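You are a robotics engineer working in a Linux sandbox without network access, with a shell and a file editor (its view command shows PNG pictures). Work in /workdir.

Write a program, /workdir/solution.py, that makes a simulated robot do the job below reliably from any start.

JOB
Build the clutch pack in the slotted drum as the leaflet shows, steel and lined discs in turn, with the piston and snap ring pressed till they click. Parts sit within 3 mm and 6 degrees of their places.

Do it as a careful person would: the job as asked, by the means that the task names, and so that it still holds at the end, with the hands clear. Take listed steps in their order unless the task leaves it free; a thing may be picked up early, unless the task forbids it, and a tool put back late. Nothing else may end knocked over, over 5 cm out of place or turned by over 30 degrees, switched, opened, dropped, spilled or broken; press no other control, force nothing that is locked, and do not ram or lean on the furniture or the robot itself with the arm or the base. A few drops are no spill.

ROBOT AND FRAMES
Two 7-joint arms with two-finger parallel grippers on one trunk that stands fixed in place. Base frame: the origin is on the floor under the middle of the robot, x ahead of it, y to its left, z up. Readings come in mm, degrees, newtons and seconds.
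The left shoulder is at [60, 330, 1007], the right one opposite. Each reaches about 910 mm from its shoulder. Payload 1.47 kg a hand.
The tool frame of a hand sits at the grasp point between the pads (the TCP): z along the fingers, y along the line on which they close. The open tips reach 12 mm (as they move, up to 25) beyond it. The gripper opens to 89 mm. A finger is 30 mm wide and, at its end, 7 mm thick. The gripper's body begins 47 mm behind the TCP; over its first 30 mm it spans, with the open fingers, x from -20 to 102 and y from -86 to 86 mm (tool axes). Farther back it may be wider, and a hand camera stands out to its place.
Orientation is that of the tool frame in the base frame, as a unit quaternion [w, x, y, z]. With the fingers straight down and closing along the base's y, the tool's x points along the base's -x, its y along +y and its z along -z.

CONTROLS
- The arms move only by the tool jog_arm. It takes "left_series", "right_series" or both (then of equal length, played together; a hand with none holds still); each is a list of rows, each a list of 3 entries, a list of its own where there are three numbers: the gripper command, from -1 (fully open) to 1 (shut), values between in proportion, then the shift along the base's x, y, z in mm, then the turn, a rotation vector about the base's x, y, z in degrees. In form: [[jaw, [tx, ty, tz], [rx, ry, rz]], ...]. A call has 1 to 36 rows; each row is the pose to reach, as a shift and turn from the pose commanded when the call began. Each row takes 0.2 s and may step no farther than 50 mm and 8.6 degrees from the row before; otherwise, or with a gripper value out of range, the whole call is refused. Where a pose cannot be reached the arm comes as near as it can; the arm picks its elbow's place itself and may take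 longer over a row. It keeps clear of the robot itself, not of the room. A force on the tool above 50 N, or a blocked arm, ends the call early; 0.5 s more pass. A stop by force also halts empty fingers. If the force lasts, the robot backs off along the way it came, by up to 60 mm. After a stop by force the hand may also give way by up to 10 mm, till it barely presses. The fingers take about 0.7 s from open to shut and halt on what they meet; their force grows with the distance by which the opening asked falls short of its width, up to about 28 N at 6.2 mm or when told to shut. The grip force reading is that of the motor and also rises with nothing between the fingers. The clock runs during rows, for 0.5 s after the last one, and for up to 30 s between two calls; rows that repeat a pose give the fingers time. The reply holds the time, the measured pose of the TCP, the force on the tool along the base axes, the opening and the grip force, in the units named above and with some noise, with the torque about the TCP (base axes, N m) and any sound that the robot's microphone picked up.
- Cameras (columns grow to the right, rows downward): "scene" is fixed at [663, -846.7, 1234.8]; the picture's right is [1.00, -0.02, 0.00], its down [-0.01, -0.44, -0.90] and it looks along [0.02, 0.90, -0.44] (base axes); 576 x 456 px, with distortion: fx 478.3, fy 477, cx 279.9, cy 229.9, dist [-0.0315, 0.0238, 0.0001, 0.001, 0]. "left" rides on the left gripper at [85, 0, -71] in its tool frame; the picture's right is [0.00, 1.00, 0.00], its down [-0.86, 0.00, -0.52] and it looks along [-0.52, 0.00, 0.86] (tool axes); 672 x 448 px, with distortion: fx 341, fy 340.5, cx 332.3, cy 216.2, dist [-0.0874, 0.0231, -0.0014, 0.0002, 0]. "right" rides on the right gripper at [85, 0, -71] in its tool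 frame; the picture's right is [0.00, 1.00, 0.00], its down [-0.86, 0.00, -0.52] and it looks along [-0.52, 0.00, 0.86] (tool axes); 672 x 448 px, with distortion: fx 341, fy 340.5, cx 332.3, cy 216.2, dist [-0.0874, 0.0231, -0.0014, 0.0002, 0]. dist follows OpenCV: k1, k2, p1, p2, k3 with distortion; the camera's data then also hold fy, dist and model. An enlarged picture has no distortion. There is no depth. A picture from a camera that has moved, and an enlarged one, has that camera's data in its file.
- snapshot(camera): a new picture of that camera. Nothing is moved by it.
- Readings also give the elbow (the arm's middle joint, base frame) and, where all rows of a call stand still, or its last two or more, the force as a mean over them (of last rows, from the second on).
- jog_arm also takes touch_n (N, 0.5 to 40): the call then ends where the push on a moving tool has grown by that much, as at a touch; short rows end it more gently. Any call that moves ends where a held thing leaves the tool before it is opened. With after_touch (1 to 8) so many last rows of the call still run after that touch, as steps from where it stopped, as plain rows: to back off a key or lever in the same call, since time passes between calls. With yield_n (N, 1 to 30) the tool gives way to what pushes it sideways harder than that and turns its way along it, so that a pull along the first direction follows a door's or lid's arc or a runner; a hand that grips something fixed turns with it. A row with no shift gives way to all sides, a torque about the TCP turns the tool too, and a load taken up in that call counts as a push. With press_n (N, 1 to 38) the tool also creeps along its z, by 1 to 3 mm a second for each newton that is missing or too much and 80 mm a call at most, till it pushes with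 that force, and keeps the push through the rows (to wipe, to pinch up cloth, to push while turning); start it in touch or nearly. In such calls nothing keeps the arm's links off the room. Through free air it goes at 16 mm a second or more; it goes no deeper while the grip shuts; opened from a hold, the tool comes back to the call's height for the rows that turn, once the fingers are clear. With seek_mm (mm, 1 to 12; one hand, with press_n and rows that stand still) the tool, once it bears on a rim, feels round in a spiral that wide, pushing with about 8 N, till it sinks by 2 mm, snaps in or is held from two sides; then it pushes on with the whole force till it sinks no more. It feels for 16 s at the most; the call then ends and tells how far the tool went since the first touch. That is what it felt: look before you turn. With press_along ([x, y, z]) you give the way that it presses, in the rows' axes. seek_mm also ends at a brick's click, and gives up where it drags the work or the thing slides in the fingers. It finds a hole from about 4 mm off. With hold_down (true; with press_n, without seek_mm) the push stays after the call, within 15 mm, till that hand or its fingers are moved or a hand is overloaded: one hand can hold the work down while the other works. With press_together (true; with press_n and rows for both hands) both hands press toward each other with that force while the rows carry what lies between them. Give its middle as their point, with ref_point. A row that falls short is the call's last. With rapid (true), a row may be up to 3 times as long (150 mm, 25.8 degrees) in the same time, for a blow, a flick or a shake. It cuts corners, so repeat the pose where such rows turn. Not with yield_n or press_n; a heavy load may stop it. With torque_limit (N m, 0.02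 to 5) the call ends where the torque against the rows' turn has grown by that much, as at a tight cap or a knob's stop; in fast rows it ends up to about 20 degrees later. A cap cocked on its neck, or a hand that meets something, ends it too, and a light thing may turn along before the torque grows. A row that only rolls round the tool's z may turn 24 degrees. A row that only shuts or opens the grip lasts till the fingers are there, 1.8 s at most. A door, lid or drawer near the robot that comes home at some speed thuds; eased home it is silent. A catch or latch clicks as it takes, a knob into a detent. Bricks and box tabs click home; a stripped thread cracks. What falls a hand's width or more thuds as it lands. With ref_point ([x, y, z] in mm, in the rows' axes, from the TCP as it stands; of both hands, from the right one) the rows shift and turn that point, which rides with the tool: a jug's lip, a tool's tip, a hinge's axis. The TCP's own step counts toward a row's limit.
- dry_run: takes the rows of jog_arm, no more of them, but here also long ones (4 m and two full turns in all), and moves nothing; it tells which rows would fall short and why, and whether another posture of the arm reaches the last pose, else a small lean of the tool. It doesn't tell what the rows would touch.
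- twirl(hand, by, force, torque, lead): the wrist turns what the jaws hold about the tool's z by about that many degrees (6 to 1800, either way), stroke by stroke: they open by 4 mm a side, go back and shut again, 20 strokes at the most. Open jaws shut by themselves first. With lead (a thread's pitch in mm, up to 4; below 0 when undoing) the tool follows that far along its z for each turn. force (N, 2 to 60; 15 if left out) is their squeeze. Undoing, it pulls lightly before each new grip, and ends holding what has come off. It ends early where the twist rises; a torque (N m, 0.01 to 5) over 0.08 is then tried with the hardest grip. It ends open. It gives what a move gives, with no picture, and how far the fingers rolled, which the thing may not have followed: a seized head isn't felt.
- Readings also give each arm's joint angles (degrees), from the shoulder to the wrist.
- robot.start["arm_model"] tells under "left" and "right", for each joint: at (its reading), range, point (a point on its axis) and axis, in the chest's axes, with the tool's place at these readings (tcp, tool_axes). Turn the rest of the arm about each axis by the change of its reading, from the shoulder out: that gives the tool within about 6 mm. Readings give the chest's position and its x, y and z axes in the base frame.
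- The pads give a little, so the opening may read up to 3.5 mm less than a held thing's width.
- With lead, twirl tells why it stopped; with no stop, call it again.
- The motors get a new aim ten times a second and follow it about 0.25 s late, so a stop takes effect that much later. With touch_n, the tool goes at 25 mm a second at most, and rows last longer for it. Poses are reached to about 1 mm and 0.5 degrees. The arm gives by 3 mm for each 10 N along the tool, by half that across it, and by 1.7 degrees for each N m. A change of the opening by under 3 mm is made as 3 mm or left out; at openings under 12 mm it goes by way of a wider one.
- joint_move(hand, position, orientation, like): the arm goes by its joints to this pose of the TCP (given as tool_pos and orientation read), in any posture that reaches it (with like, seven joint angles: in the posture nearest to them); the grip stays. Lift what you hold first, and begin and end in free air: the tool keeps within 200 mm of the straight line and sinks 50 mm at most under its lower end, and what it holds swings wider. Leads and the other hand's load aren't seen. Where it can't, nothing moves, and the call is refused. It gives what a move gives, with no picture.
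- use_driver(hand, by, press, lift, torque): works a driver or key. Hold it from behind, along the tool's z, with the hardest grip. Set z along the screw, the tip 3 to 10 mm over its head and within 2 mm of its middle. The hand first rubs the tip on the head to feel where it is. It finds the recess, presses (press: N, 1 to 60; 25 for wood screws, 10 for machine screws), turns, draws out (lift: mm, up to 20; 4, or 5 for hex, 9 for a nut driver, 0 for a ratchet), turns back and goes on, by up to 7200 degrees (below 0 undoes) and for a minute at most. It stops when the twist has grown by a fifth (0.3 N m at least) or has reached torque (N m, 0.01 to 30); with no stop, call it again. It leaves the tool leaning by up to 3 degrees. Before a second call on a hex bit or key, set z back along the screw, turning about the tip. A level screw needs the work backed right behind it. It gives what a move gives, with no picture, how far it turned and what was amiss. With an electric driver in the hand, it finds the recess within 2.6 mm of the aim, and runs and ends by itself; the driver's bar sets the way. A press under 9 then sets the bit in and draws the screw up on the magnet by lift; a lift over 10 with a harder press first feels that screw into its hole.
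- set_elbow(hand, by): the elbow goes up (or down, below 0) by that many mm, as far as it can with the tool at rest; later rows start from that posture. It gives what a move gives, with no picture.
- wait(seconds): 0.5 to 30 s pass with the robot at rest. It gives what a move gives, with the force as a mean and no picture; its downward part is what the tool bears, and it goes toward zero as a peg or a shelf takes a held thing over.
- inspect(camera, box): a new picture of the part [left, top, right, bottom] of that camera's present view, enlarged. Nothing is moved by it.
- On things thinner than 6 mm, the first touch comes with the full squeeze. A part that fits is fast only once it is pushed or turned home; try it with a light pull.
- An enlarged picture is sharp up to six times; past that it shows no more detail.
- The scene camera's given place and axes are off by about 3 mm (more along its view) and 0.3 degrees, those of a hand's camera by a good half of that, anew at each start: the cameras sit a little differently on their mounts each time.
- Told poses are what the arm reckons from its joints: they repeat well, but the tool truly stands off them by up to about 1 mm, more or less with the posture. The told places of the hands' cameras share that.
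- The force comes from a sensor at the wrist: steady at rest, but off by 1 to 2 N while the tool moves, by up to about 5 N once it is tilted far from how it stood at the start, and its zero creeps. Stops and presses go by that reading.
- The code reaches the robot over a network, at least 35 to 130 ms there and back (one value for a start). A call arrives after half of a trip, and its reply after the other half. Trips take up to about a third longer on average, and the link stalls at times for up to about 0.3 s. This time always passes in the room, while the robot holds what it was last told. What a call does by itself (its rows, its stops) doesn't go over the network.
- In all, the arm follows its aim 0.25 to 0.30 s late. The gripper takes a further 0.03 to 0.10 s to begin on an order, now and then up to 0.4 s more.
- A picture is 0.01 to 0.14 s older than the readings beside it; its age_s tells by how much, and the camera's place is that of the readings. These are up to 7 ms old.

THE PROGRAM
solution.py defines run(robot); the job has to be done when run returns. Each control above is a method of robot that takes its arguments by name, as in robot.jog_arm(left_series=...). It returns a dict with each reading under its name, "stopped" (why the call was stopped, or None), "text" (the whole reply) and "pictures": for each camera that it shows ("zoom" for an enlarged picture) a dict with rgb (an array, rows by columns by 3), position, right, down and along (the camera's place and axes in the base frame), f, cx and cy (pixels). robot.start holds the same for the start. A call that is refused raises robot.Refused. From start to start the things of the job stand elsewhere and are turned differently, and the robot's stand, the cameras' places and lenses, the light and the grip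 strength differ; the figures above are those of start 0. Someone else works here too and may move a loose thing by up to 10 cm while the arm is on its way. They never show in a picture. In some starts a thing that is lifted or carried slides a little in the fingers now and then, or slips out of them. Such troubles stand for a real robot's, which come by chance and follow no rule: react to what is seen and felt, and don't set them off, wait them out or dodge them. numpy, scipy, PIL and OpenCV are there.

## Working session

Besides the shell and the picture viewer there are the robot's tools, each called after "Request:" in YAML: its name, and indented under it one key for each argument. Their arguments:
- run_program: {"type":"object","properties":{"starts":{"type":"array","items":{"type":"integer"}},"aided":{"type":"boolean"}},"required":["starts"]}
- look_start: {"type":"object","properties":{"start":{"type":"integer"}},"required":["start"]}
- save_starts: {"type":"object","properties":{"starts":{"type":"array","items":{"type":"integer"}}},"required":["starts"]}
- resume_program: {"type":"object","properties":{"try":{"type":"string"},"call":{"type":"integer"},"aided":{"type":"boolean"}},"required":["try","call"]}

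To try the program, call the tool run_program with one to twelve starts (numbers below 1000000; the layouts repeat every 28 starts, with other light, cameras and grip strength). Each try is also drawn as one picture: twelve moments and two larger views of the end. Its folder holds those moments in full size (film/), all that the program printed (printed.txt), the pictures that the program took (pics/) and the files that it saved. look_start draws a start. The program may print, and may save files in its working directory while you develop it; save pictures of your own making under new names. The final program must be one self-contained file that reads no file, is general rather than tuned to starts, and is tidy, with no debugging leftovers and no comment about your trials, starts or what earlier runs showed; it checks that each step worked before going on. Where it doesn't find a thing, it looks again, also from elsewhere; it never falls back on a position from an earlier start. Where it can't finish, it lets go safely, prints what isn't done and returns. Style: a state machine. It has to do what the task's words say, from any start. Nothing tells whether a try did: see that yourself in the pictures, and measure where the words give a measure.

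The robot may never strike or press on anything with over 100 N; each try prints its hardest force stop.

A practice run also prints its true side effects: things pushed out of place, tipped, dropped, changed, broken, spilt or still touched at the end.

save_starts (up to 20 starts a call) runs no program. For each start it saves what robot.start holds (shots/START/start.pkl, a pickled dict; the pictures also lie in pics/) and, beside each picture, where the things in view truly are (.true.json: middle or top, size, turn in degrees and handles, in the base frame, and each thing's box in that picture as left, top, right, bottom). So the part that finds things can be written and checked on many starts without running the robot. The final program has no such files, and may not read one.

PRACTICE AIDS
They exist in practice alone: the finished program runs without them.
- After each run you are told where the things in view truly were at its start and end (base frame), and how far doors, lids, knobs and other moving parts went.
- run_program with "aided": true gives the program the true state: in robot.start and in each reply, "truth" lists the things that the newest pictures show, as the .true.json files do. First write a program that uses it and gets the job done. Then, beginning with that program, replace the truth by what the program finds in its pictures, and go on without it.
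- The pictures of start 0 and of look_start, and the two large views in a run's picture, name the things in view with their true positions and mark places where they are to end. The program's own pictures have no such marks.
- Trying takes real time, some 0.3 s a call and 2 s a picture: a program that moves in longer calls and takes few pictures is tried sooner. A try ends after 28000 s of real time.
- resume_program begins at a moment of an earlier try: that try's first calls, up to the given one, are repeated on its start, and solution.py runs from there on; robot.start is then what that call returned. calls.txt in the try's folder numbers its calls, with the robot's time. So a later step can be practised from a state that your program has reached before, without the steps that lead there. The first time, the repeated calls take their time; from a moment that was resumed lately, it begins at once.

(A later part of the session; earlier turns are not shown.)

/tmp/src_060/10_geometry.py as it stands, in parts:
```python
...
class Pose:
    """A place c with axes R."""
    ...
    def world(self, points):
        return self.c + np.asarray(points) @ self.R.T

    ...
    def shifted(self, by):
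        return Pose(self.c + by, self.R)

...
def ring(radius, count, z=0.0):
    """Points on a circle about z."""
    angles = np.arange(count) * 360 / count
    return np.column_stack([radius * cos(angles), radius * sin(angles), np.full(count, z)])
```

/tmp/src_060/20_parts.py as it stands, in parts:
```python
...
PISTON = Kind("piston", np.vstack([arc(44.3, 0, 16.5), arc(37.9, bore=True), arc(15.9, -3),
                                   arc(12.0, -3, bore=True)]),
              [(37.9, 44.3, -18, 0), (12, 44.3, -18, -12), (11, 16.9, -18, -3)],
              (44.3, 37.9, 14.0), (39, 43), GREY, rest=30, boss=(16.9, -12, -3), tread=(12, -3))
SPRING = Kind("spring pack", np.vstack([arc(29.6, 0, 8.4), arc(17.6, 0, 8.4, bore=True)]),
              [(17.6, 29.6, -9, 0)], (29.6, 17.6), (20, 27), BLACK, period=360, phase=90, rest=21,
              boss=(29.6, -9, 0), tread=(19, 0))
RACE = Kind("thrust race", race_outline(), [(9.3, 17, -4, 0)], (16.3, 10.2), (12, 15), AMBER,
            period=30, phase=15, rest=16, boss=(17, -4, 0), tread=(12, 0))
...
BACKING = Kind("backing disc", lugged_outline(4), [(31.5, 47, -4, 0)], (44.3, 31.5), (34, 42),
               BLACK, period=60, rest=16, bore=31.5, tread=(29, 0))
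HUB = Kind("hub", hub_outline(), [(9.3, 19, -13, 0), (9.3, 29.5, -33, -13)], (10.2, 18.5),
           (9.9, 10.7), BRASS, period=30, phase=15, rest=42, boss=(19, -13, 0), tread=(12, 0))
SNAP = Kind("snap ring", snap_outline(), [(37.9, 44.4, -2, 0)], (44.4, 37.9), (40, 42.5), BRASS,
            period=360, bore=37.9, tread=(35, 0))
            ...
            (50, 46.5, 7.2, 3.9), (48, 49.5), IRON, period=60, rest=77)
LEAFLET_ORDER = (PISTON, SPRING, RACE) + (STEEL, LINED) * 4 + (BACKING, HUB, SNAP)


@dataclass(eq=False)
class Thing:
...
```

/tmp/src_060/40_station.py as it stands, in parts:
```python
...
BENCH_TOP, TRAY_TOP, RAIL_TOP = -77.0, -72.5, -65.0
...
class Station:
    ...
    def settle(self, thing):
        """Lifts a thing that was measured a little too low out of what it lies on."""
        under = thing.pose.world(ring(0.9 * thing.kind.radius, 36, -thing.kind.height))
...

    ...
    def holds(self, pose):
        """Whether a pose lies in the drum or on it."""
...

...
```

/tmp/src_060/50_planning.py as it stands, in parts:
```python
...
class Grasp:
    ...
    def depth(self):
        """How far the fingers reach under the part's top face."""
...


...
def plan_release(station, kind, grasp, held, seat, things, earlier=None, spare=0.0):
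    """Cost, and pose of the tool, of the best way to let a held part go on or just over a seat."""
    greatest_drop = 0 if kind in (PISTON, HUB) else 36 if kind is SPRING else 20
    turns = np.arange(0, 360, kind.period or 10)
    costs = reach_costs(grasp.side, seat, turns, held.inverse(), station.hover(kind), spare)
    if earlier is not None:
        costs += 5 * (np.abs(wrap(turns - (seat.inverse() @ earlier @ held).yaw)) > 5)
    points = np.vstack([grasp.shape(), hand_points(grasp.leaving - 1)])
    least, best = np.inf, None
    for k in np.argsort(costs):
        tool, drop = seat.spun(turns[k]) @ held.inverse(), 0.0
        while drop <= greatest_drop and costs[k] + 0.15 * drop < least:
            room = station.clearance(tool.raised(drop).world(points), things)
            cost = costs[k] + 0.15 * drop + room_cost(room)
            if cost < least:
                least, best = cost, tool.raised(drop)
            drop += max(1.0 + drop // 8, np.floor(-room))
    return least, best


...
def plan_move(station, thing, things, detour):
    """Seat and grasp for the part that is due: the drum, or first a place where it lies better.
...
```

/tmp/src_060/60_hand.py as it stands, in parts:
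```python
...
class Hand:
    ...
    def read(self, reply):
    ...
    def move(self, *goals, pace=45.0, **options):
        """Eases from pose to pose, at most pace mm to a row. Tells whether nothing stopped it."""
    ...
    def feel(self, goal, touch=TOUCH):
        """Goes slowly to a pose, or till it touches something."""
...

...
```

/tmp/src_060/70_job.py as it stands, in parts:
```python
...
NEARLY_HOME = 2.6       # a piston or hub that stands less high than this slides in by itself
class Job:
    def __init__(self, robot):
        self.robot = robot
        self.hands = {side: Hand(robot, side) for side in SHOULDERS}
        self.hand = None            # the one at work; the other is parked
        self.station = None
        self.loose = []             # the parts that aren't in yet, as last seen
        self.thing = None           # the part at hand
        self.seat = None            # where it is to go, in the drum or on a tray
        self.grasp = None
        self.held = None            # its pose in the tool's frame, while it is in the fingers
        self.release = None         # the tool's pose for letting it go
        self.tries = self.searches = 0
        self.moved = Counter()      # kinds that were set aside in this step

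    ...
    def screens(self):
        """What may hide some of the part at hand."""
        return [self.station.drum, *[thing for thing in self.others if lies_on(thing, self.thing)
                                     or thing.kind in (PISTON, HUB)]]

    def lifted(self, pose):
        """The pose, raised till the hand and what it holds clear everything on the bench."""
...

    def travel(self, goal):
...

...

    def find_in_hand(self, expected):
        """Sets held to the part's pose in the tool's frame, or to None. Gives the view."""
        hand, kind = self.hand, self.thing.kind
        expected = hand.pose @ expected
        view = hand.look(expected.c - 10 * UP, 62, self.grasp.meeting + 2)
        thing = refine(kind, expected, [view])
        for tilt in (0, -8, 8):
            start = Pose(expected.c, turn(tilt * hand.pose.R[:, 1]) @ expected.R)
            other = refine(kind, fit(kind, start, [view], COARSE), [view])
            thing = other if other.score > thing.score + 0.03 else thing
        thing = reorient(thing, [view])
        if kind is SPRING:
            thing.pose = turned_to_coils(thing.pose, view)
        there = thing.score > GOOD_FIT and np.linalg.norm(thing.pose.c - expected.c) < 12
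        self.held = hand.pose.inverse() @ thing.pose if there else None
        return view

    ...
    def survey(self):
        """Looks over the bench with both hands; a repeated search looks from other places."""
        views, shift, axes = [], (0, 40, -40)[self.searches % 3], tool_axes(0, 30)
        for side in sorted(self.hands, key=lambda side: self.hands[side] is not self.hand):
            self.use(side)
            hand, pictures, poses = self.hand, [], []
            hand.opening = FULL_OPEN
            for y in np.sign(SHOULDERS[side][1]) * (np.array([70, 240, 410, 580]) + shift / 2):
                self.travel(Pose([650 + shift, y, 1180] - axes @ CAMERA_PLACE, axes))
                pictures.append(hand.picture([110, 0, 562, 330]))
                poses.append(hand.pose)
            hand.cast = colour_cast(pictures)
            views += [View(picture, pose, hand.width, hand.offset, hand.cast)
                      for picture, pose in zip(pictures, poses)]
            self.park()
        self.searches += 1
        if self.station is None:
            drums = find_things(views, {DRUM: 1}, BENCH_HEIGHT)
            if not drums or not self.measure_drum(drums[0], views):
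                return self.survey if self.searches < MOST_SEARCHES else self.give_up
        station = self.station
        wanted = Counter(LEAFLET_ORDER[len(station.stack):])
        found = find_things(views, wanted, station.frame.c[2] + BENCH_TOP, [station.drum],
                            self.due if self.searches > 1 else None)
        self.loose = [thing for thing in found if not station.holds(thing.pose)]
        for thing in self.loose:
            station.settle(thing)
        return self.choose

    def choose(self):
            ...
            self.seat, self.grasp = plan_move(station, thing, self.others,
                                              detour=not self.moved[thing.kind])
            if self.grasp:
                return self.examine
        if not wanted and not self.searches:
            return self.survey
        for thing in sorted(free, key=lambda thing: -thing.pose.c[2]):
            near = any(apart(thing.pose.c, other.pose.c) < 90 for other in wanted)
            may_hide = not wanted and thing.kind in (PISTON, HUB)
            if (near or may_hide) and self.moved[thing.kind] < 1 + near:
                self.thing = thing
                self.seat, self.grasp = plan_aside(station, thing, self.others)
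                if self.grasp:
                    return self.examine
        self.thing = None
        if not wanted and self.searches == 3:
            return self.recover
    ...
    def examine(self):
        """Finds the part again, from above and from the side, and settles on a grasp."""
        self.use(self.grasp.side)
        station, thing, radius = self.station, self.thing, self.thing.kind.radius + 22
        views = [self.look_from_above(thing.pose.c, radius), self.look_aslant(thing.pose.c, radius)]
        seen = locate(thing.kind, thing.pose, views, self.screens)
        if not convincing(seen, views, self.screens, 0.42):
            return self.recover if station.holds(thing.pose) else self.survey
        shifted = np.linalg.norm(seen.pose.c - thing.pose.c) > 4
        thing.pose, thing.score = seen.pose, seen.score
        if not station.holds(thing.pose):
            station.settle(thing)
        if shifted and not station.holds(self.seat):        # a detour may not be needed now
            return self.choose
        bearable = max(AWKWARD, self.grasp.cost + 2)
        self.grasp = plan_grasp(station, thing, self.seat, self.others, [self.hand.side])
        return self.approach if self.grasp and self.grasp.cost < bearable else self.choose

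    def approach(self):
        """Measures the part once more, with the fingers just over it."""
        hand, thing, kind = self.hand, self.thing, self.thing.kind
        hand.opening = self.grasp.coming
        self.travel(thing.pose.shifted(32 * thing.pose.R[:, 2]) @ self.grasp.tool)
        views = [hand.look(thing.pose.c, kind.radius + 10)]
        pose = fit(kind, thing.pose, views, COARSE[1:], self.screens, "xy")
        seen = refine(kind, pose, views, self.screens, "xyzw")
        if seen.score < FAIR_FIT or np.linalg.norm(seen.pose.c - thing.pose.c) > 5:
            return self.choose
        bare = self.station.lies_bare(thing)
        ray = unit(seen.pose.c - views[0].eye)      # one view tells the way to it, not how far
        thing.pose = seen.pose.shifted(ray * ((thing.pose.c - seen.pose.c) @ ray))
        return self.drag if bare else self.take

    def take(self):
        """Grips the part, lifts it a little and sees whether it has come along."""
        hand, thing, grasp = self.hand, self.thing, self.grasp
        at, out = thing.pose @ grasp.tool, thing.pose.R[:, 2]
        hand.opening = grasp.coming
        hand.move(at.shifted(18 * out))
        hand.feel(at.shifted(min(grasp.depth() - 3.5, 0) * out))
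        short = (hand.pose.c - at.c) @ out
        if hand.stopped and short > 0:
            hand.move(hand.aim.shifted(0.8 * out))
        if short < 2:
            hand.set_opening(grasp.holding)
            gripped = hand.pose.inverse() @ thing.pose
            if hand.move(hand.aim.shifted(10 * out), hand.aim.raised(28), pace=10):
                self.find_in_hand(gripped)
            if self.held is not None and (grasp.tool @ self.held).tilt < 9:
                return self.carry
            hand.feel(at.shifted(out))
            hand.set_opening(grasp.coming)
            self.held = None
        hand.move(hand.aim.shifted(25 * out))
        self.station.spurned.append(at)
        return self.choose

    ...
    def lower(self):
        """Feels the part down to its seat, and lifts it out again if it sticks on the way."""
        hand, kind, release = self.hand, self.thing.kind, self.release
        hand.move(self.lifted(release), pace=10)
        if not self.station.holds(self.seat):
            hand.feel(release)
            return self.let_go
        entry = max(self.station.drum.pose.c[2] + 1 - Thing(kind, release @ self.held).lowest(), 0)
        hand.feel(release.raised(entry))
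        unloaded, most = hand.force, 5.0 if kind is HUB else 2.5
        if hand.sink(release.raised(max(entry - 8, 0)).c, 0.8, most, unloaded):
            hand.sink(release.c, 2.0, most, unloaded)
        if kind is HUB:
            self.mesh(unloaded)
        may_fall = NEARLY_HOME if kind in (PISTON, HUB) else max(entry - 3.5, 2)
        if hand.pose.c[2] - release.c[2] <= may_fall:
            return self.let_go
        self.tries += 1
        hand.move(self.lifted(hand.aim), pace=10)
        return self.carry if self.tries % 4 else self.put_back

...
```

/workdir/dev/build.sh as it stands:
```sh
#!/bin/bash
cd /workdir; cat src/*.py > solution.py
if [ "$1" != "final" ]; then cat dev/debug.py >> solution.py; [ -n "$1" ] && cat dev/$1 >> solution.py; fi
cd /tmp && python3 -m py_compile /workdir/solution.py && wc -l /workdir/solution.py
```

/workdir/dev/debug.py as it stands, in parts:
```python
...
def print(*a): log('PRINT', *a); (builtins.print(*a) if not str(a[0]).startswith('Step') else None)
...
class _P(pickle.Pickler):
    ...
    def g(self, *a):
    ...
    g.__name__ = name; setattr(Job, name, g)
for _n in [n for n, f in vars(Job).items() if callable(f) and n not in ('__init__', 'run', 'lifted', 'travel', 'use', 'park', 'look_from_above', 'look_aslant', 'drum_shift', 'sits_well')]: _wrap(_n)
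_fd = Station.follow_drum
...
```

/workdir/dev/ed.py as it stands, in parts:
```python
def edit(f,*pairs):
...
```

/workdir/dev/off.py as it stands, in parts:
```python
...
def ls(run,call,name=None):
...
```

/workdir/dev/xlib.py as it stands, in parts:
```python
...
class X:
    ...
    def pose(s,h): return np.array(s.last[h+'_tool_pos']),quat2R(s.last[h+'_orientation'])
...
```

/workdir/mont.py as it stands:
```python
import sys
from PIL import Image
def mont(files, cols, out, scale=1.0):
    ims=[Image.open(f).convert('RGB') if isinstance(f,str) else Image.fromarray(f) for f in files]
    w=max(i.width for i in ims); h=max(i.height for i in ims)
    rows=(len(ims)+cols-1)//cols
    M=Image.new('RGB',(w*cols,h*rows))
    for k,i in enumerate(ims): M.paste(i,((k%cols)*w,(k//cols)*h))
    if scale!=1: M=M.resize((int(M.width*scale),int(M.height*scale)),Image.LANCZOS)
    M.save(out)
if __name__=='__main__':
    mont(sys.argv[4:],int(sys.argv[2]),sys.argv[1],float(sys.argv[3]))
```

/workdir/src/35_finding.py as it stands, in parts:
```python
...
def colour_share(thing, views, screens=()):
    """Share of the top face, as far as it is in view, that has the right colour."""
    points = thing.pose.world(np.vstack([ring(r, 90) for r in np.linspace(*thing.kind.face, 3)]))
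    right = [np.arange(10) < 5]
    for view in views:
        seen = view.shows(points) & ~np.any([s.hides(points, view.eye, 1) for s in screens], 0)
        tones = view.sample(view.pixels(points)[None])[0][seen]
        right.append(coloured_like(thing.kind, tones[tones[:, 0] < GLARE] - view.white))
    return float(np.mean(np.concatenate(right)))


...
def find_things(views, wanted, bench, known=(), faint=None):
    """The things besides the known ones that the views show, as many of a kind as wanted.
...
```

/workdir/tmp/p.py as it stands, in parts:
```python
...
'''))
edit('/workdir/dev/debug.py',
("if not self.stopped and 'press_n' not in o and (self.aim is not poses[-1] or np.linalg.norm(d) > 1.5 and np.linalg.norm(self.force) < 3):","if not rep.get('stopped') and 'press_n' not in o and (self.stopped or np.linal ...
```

View /workdir/tmp/m.png

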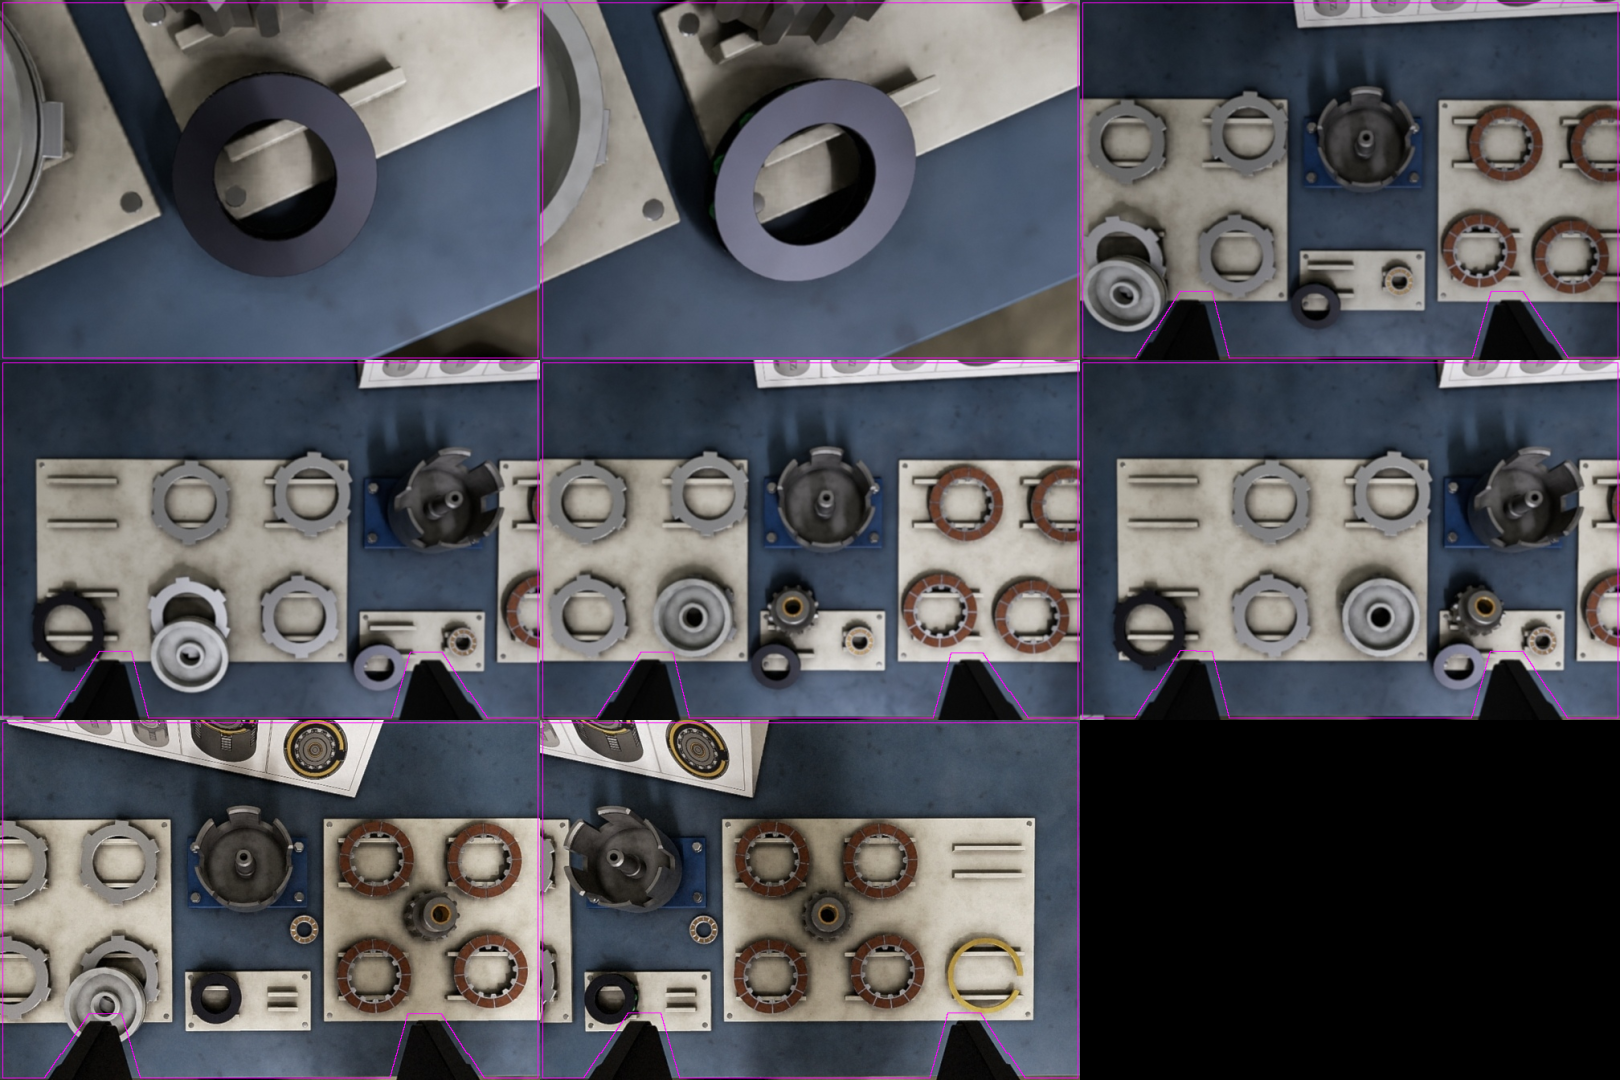

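```bash
cd /workdir; awk '/^#360 /,/CASE FAIL/' runs/059_start203/log.txt | grep -o "thru\[[^ ]*"; cat > dev/t18.py <<'E'
exec(open('/workdir/dev/off.py').read())
j=ls('059_start203',378,'choose'); st=j.station
r=[t for t in j.loose if t.kind is RACE]
if r:
    t=r[0]; others=[o for o in j.loose if o is not t]
    print(t.pose.c,t.pose.tilt,plan_move(st,t,others,True))
    for z in (753.5,754,754.5):
        u=Thing(RACE,Pose([*t.pose.c[:2],z])); s,g=plan_move(st,u,others,True); print(z,s.c,g and (g.cost,g.depth(),g.side))
E
python3 dev/t18.py; grep -A28 "^#348 t" runs/059_start199/log.txt | grep -v "pist\[" | cut -c1-170
```

```text
thru[-69,-68,-73]t1s0.60
thru[-69,-68,-73]t1s0.60
thru[-68,-68,-72]t6s0.60
thru[-69,-68,-73]t1s0.61
thru[-69,-68,-72]t2s0.59
[ 676.69 -118.81  753.88] 0.7797587060300845 (<__main__.Pose object at 0x7f0e2fe5a990>, None)
753.5 [745.57 -51.34 796.75] None
754 [745.57 -51.34 796.75] None
754.5 [745.57 -51.34 796.75] None
#348 t=793 survey
    cast [array([ 0.,  0., -2.], dtype=float32), array([-5.,  0.,  0.], dtype=float32)]
    cpu 30
#366 t=819 choose
    cpu 7
#366 t=819 survey
    cpu 33
#385 t=877 choose
#385 t=877 examine
    thrust [645.9 -96.3 753.8] t0.2 y-9.8 s0.87 TRUE [646.0, -96.0, 752.0] t0 y-85 err [-0.1 -0.3 -0.2] no grasp 
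#389 t=913 choose
#389 t=913 examine
    thrust [646.  -96.  753.8] t0.8 y-9.8 s0.86 TRUE [646.0, -96.0, 752.0] t0 y-85 err [ 0.   0.1 -0.2] r lean 6 depth 3 w34 cost 8.3 dir 10
#393 t=921 approach
    close thru [ 0.3  0.1 -0.2] -0.2  [ 0.3  0.1 -0.4]
#395 t=925 take
   #397 r touch_n 651.6 -95.0 776.1 F 0.0 0.6 0.4 w 42.0 g 0.1 
   #398 r 651.8 -95.0 776.5 F 0.4 -0.2 1.4 w 33.6 g 27.6 
    held [-0.7 -0.1 -0.9] [-0.9  1.1  0.9] s0.65 tilt 1.5 yaw -8.9 TRUE [645.0, -96.0, 780.0] t0 y-85 err [-0.   0.4 -1.5]
#400 t=932 carry
    held [0.3 0.2 0.7] [-1.8 -0.3 -0.9] s0.65 tilt 1.4 yaw 13.1 TRUE [590.0, -92.0, 844.0] t1 y-61 err [0.2 0.5 0.2]
    drop 3.0 dir 36 to [595.  -89.7 790.7]
#402 t=935 lower
   #404 r touch_n 594.7 -89.5 791.2 F -0.3 0.5 0.3 w 33.6 g 27.9 
#404 t=941 let_go
   #405 r 594.5 -89.5 791.0 F 0.1 0.5 0.6 w 38.3 g 0.1 
#406 t=945 choose
```

```bash
cd /workdir; python3 - <<'E'
exec(open('dev/ed.py').read())
edit('35_finding.py',
('''    """Share of the top face, as far as it is in view, that has the right colour."""
    points = thing.pose.world(np.vstack([ring(r, 90) for r in np.linspace(*thing.kind.face, 3)]))
    right = [np.arange(10) < 5]
''','''    """Share of the top face, as far as it is in view, that has the right colour.

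    The spring pack and the hub shine from some sides, so one view is enough for them.
    """
    points = thing.pose.world(np.vstack([ring(r, 90) for r in np.linspace(*thing.kind.face, 3)]))
    right = [np.arange(10) < 5]
'''),
('''    return float(np.mean(np.concatenate(right)))
''','''    singly = [hits.sum() / (len(hits) + 60) for hits in right if thing.kind in (SPRING, HUB)]
    return float(max([np.mean(np.concatenate(right)), *singly]))
'''))
edit('70_job.py',
('''    def find_in_hand(self, expected):
''','''    def add_missing(self, views, kinds, faint=None):
        """Looks for the parts of these kinds that aren't accounted for. Gives those it finds."""
        station = self.station
        wanted = (Counter(kind for kind in LEAFLET_ORDER[len(station.stack):] if kind in kinds)
                  - Counter(thing.kind for thing in self.loose))
        found = find_things(views, wanted, station.frame.c[2] + BENCH_TOP,
                            [station.drum, *self.loose], faint)
        found = [thing for thing in found if not station.holds(thing.pose)]
        for thing in found:
            station.settle(thing)
        self.loose += found
        return found

    def find_in_hand(self, expected):
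'''),
('''        station = self.station
        wanted = Counter(LEAFLET_ORDER[len(station.stack):])
        found = find_things(views, wanted, station.frame.c[2] + BENCH_TOP, [station.drum],
                            self.due if self.searches > 1 else None)
        self.loose = [thing for thing in found if not station.holds(thing.pose)]
        for thing in self.loose:
            station.settle(thing)
        return self.choose
''','''        self.loose = []
        self.add_missing(views, LEAFLET_ORDER, self.due if self.searches > 1 else None)
        return self.choose
'''),
('''        if shifted and not station.holds(self.seat):        # a detour may not be needed now
            return self.choose
''','''        if self.add_missing(views, TALL) or shifted and not station.holds(self.seat):
            return self.choose
'''),
('''                                     or thing.kind in (PISTON, HUB)]]''','''                                     or thing.kind in TALL]]'''),
("may_hide = not wanted and thing.kind in (PISTON, HUB)","may_hide = not wanted and thing.kind in TALL"),
("may_fall = NEARLY_HOME if kind in (PISTON, HUB) else","may_fall = NEARLY_HOME if kind in TALL else"),
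('''        self.travel(thing.pose.shifted(32 * thing.pose.R[:, 2]) @ self.grasp.tool)
''','''        over = thing.pose.shifted(32 * thing.pose.R[:, 2]) @ self.grasp.tool
        self.travel(self.lifted(over))
        if not hand.feel(over):
            self.station.spurned.append(thing.pose @ self.grasp.tool)
            hand.move(self.lifted(hand.aim), pace=12)
            return self.survey
'''),
("hand.move(at.shifted(18 * out))","hand.move(at.shifted(30 * out))"))
edit('50_planning.py',("greatest_drop = 0 if kind in (PISTON, HUB) else","greatest_drop = 0 if kind in TALL else"))
edit('20_parts.py',("(BACKING, HUB, SNAP)\n","(BACKING, HUB, SNAP)\nTALL = (PISTON, HUB)\n"))
edit('/workdir/dev/debug.py',("'drum_shift', 'sits_well')","'add_missing')"))
E
grep -n "self.loose = " src/70_job.py; grep -n "drag\b" src/70_job.py; time python3 dev/surv.py 061 052 2>&1 | cut -c1-200
```

```text
19:        self.loose = []             # the parts that aren't in yet, as last seen
209:        self.loose = []
373:        self.loose = self.others
5:# nudge, drag, put_back or recover.
290:        return self.drag if bare else self.take
431:    def drag(self):
061_start300|low 0.52|miss lugged st
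061_start328|low 0.45|miss lugged st
061_start356|low 0.54|miss lugged st
061_start384|low 0.52|miss lugged st
052_start14|low 0.58|miss lugged st
052_start17|low 0.53|miss lugged st
052_start18|low 0.43|miss lugged st
052_start182|low 0.52|miss lugged st
052_start183|low 0.49|FALSE stee [628. 202. 754.] s0.48|miss lugged st
052_start185|low 0.54|miss lugged st
piston 12 max err [1.53 2.25 1.06 1.36] scores [0.61 0.63 0.63 0.65 0.66] 0.69
spring pack 12 max err [2.82 2.12 2.19 4.43] scores [0.65 0.65 0.68 0.69 0.7 ] 0.7
thrust race 12 max err [ 2.01  1.72  3.82 13.68] scores [0.43 0.45 0.46 0.48 0.49] 0.52
steel disc 38 max err [1.67 2.23 3.16 2.23] scores [0.56 0.59 0.61 0.63 0.64] 0.74
lined disc 48 max err [2.85 3.35 3.25 8.41] scores [0.51 0.58 0.59 0.6  0.61] 0.72
backing disc 12 max err [2.21 2.24 2.12 1.69] scores [0.68 0.72 0.74 0.74 0.75] 0.76
hub 12 max err [2.48 2.19 1.7  3.21] scores [0.44 0.5  0.51 0.53 0.53] 0.56
snap ring 12 max err [2.15 3.65 1.51 1.26] scores [0.6  0.64 0.64 0.64 0.69] 0.69
err sd [0.81 1.13 1.09 2.08 0.09 1.81] max [ 2.85  3.65  3.82 13.68  0.86  7.  ] lowest [0.43 0.44 0.45 0.48 0.49 0.52 0.52 0.52] cpu 25.324548999468487
real	2m41.227s
user	5m4.412s
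sys	0m3.627s
```

```bash
cd /workdir; bash dev/build.sh; cat dev/sum.py
```

```text
1843 /workdir/solution.py
import sys,glob,re
import numpy as np
for d in sorted(glob.glob(f'/workdir/runs/{sys.argv[1]}_start*'),key=lambda d:int(d.split('start')[1])):
    L=open(d+'/log.txt').read().split('\n'); out=[]; kind='';step=0; last=None; st=''
    for l in L:
        m=re.match(r'#(\d+) t=(\d+) (\w+)',l)
        if m:
            n,st=m[1],m[3]
            if st in('survey','put_back','recover','give_up','nudge','drag'): out.append(f'{st}#{n}')
            if st=='carry' and last=='lower': out.append(f'RELOWER#{n}')
            if st=='choose' and last in('check','examine','take','approach'): out.append(f'{last}>choose#{n}')
            if st=='examine' and last=='take': out.append(f'RETAKE#{n}')
            if st=='choose' and last=='let_go': out.append(f'aside:{kind}')
            if st=='mesh': t0=int(m[2])
            if last=='mesh': out.append(f'mesh{int(m[2])-t0}s{rocks}')
            rocks=[]
            last=st
        m=re.match(r'    (\w+).*lean (\d+) depth (\d+)',l)
        if m: kind=m[1]; g=f'{m[2]}/{m[3]}'; prev=None
        if l.startswith('    rock'): rocks.append(float(l.split()[2]) or float(l.split()[1]))
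        if 'Step' in l: step=int(l.split()[2][:-1])
        m=re.match(r'    held \[(.*?)\] \[(.*?)\]',l)
        if m:
            v=np.array((m[1]+' '+m[2]).split(),float)
            dv=v-(prev if prev is not None else 0)
            if np.linalg.norm(dv[:3])>(2.8 if prev is None else 2) or np.linalg.norm(dv[3:])>4: out.append(f"{'off' if prev is None else 'SLID'}:{kind}{g}#{n}{np.round(dv).astype(int).tolist()}".replace(' ',''))
            prev=v
        if 'NOT HELD' in l: out.append(f'NOTHELD:{kind}{g}#{n}')
        if 'pressed' in l and 'step_done' not in l: out.append(f'NOCLICK#{n}')
        if 'Traceback' in l or 'Refused' in l: out.append('CRASH')
        if 'CHAOS' in l: out.append('CHAOS:'+l.split()[1]+re.search(r' (\d\.\d\d) ',l)[1]+f'#{n}')
    print(d.split('/')[-1],f'steps {step}',' '.join(out[1:])[:600])
```

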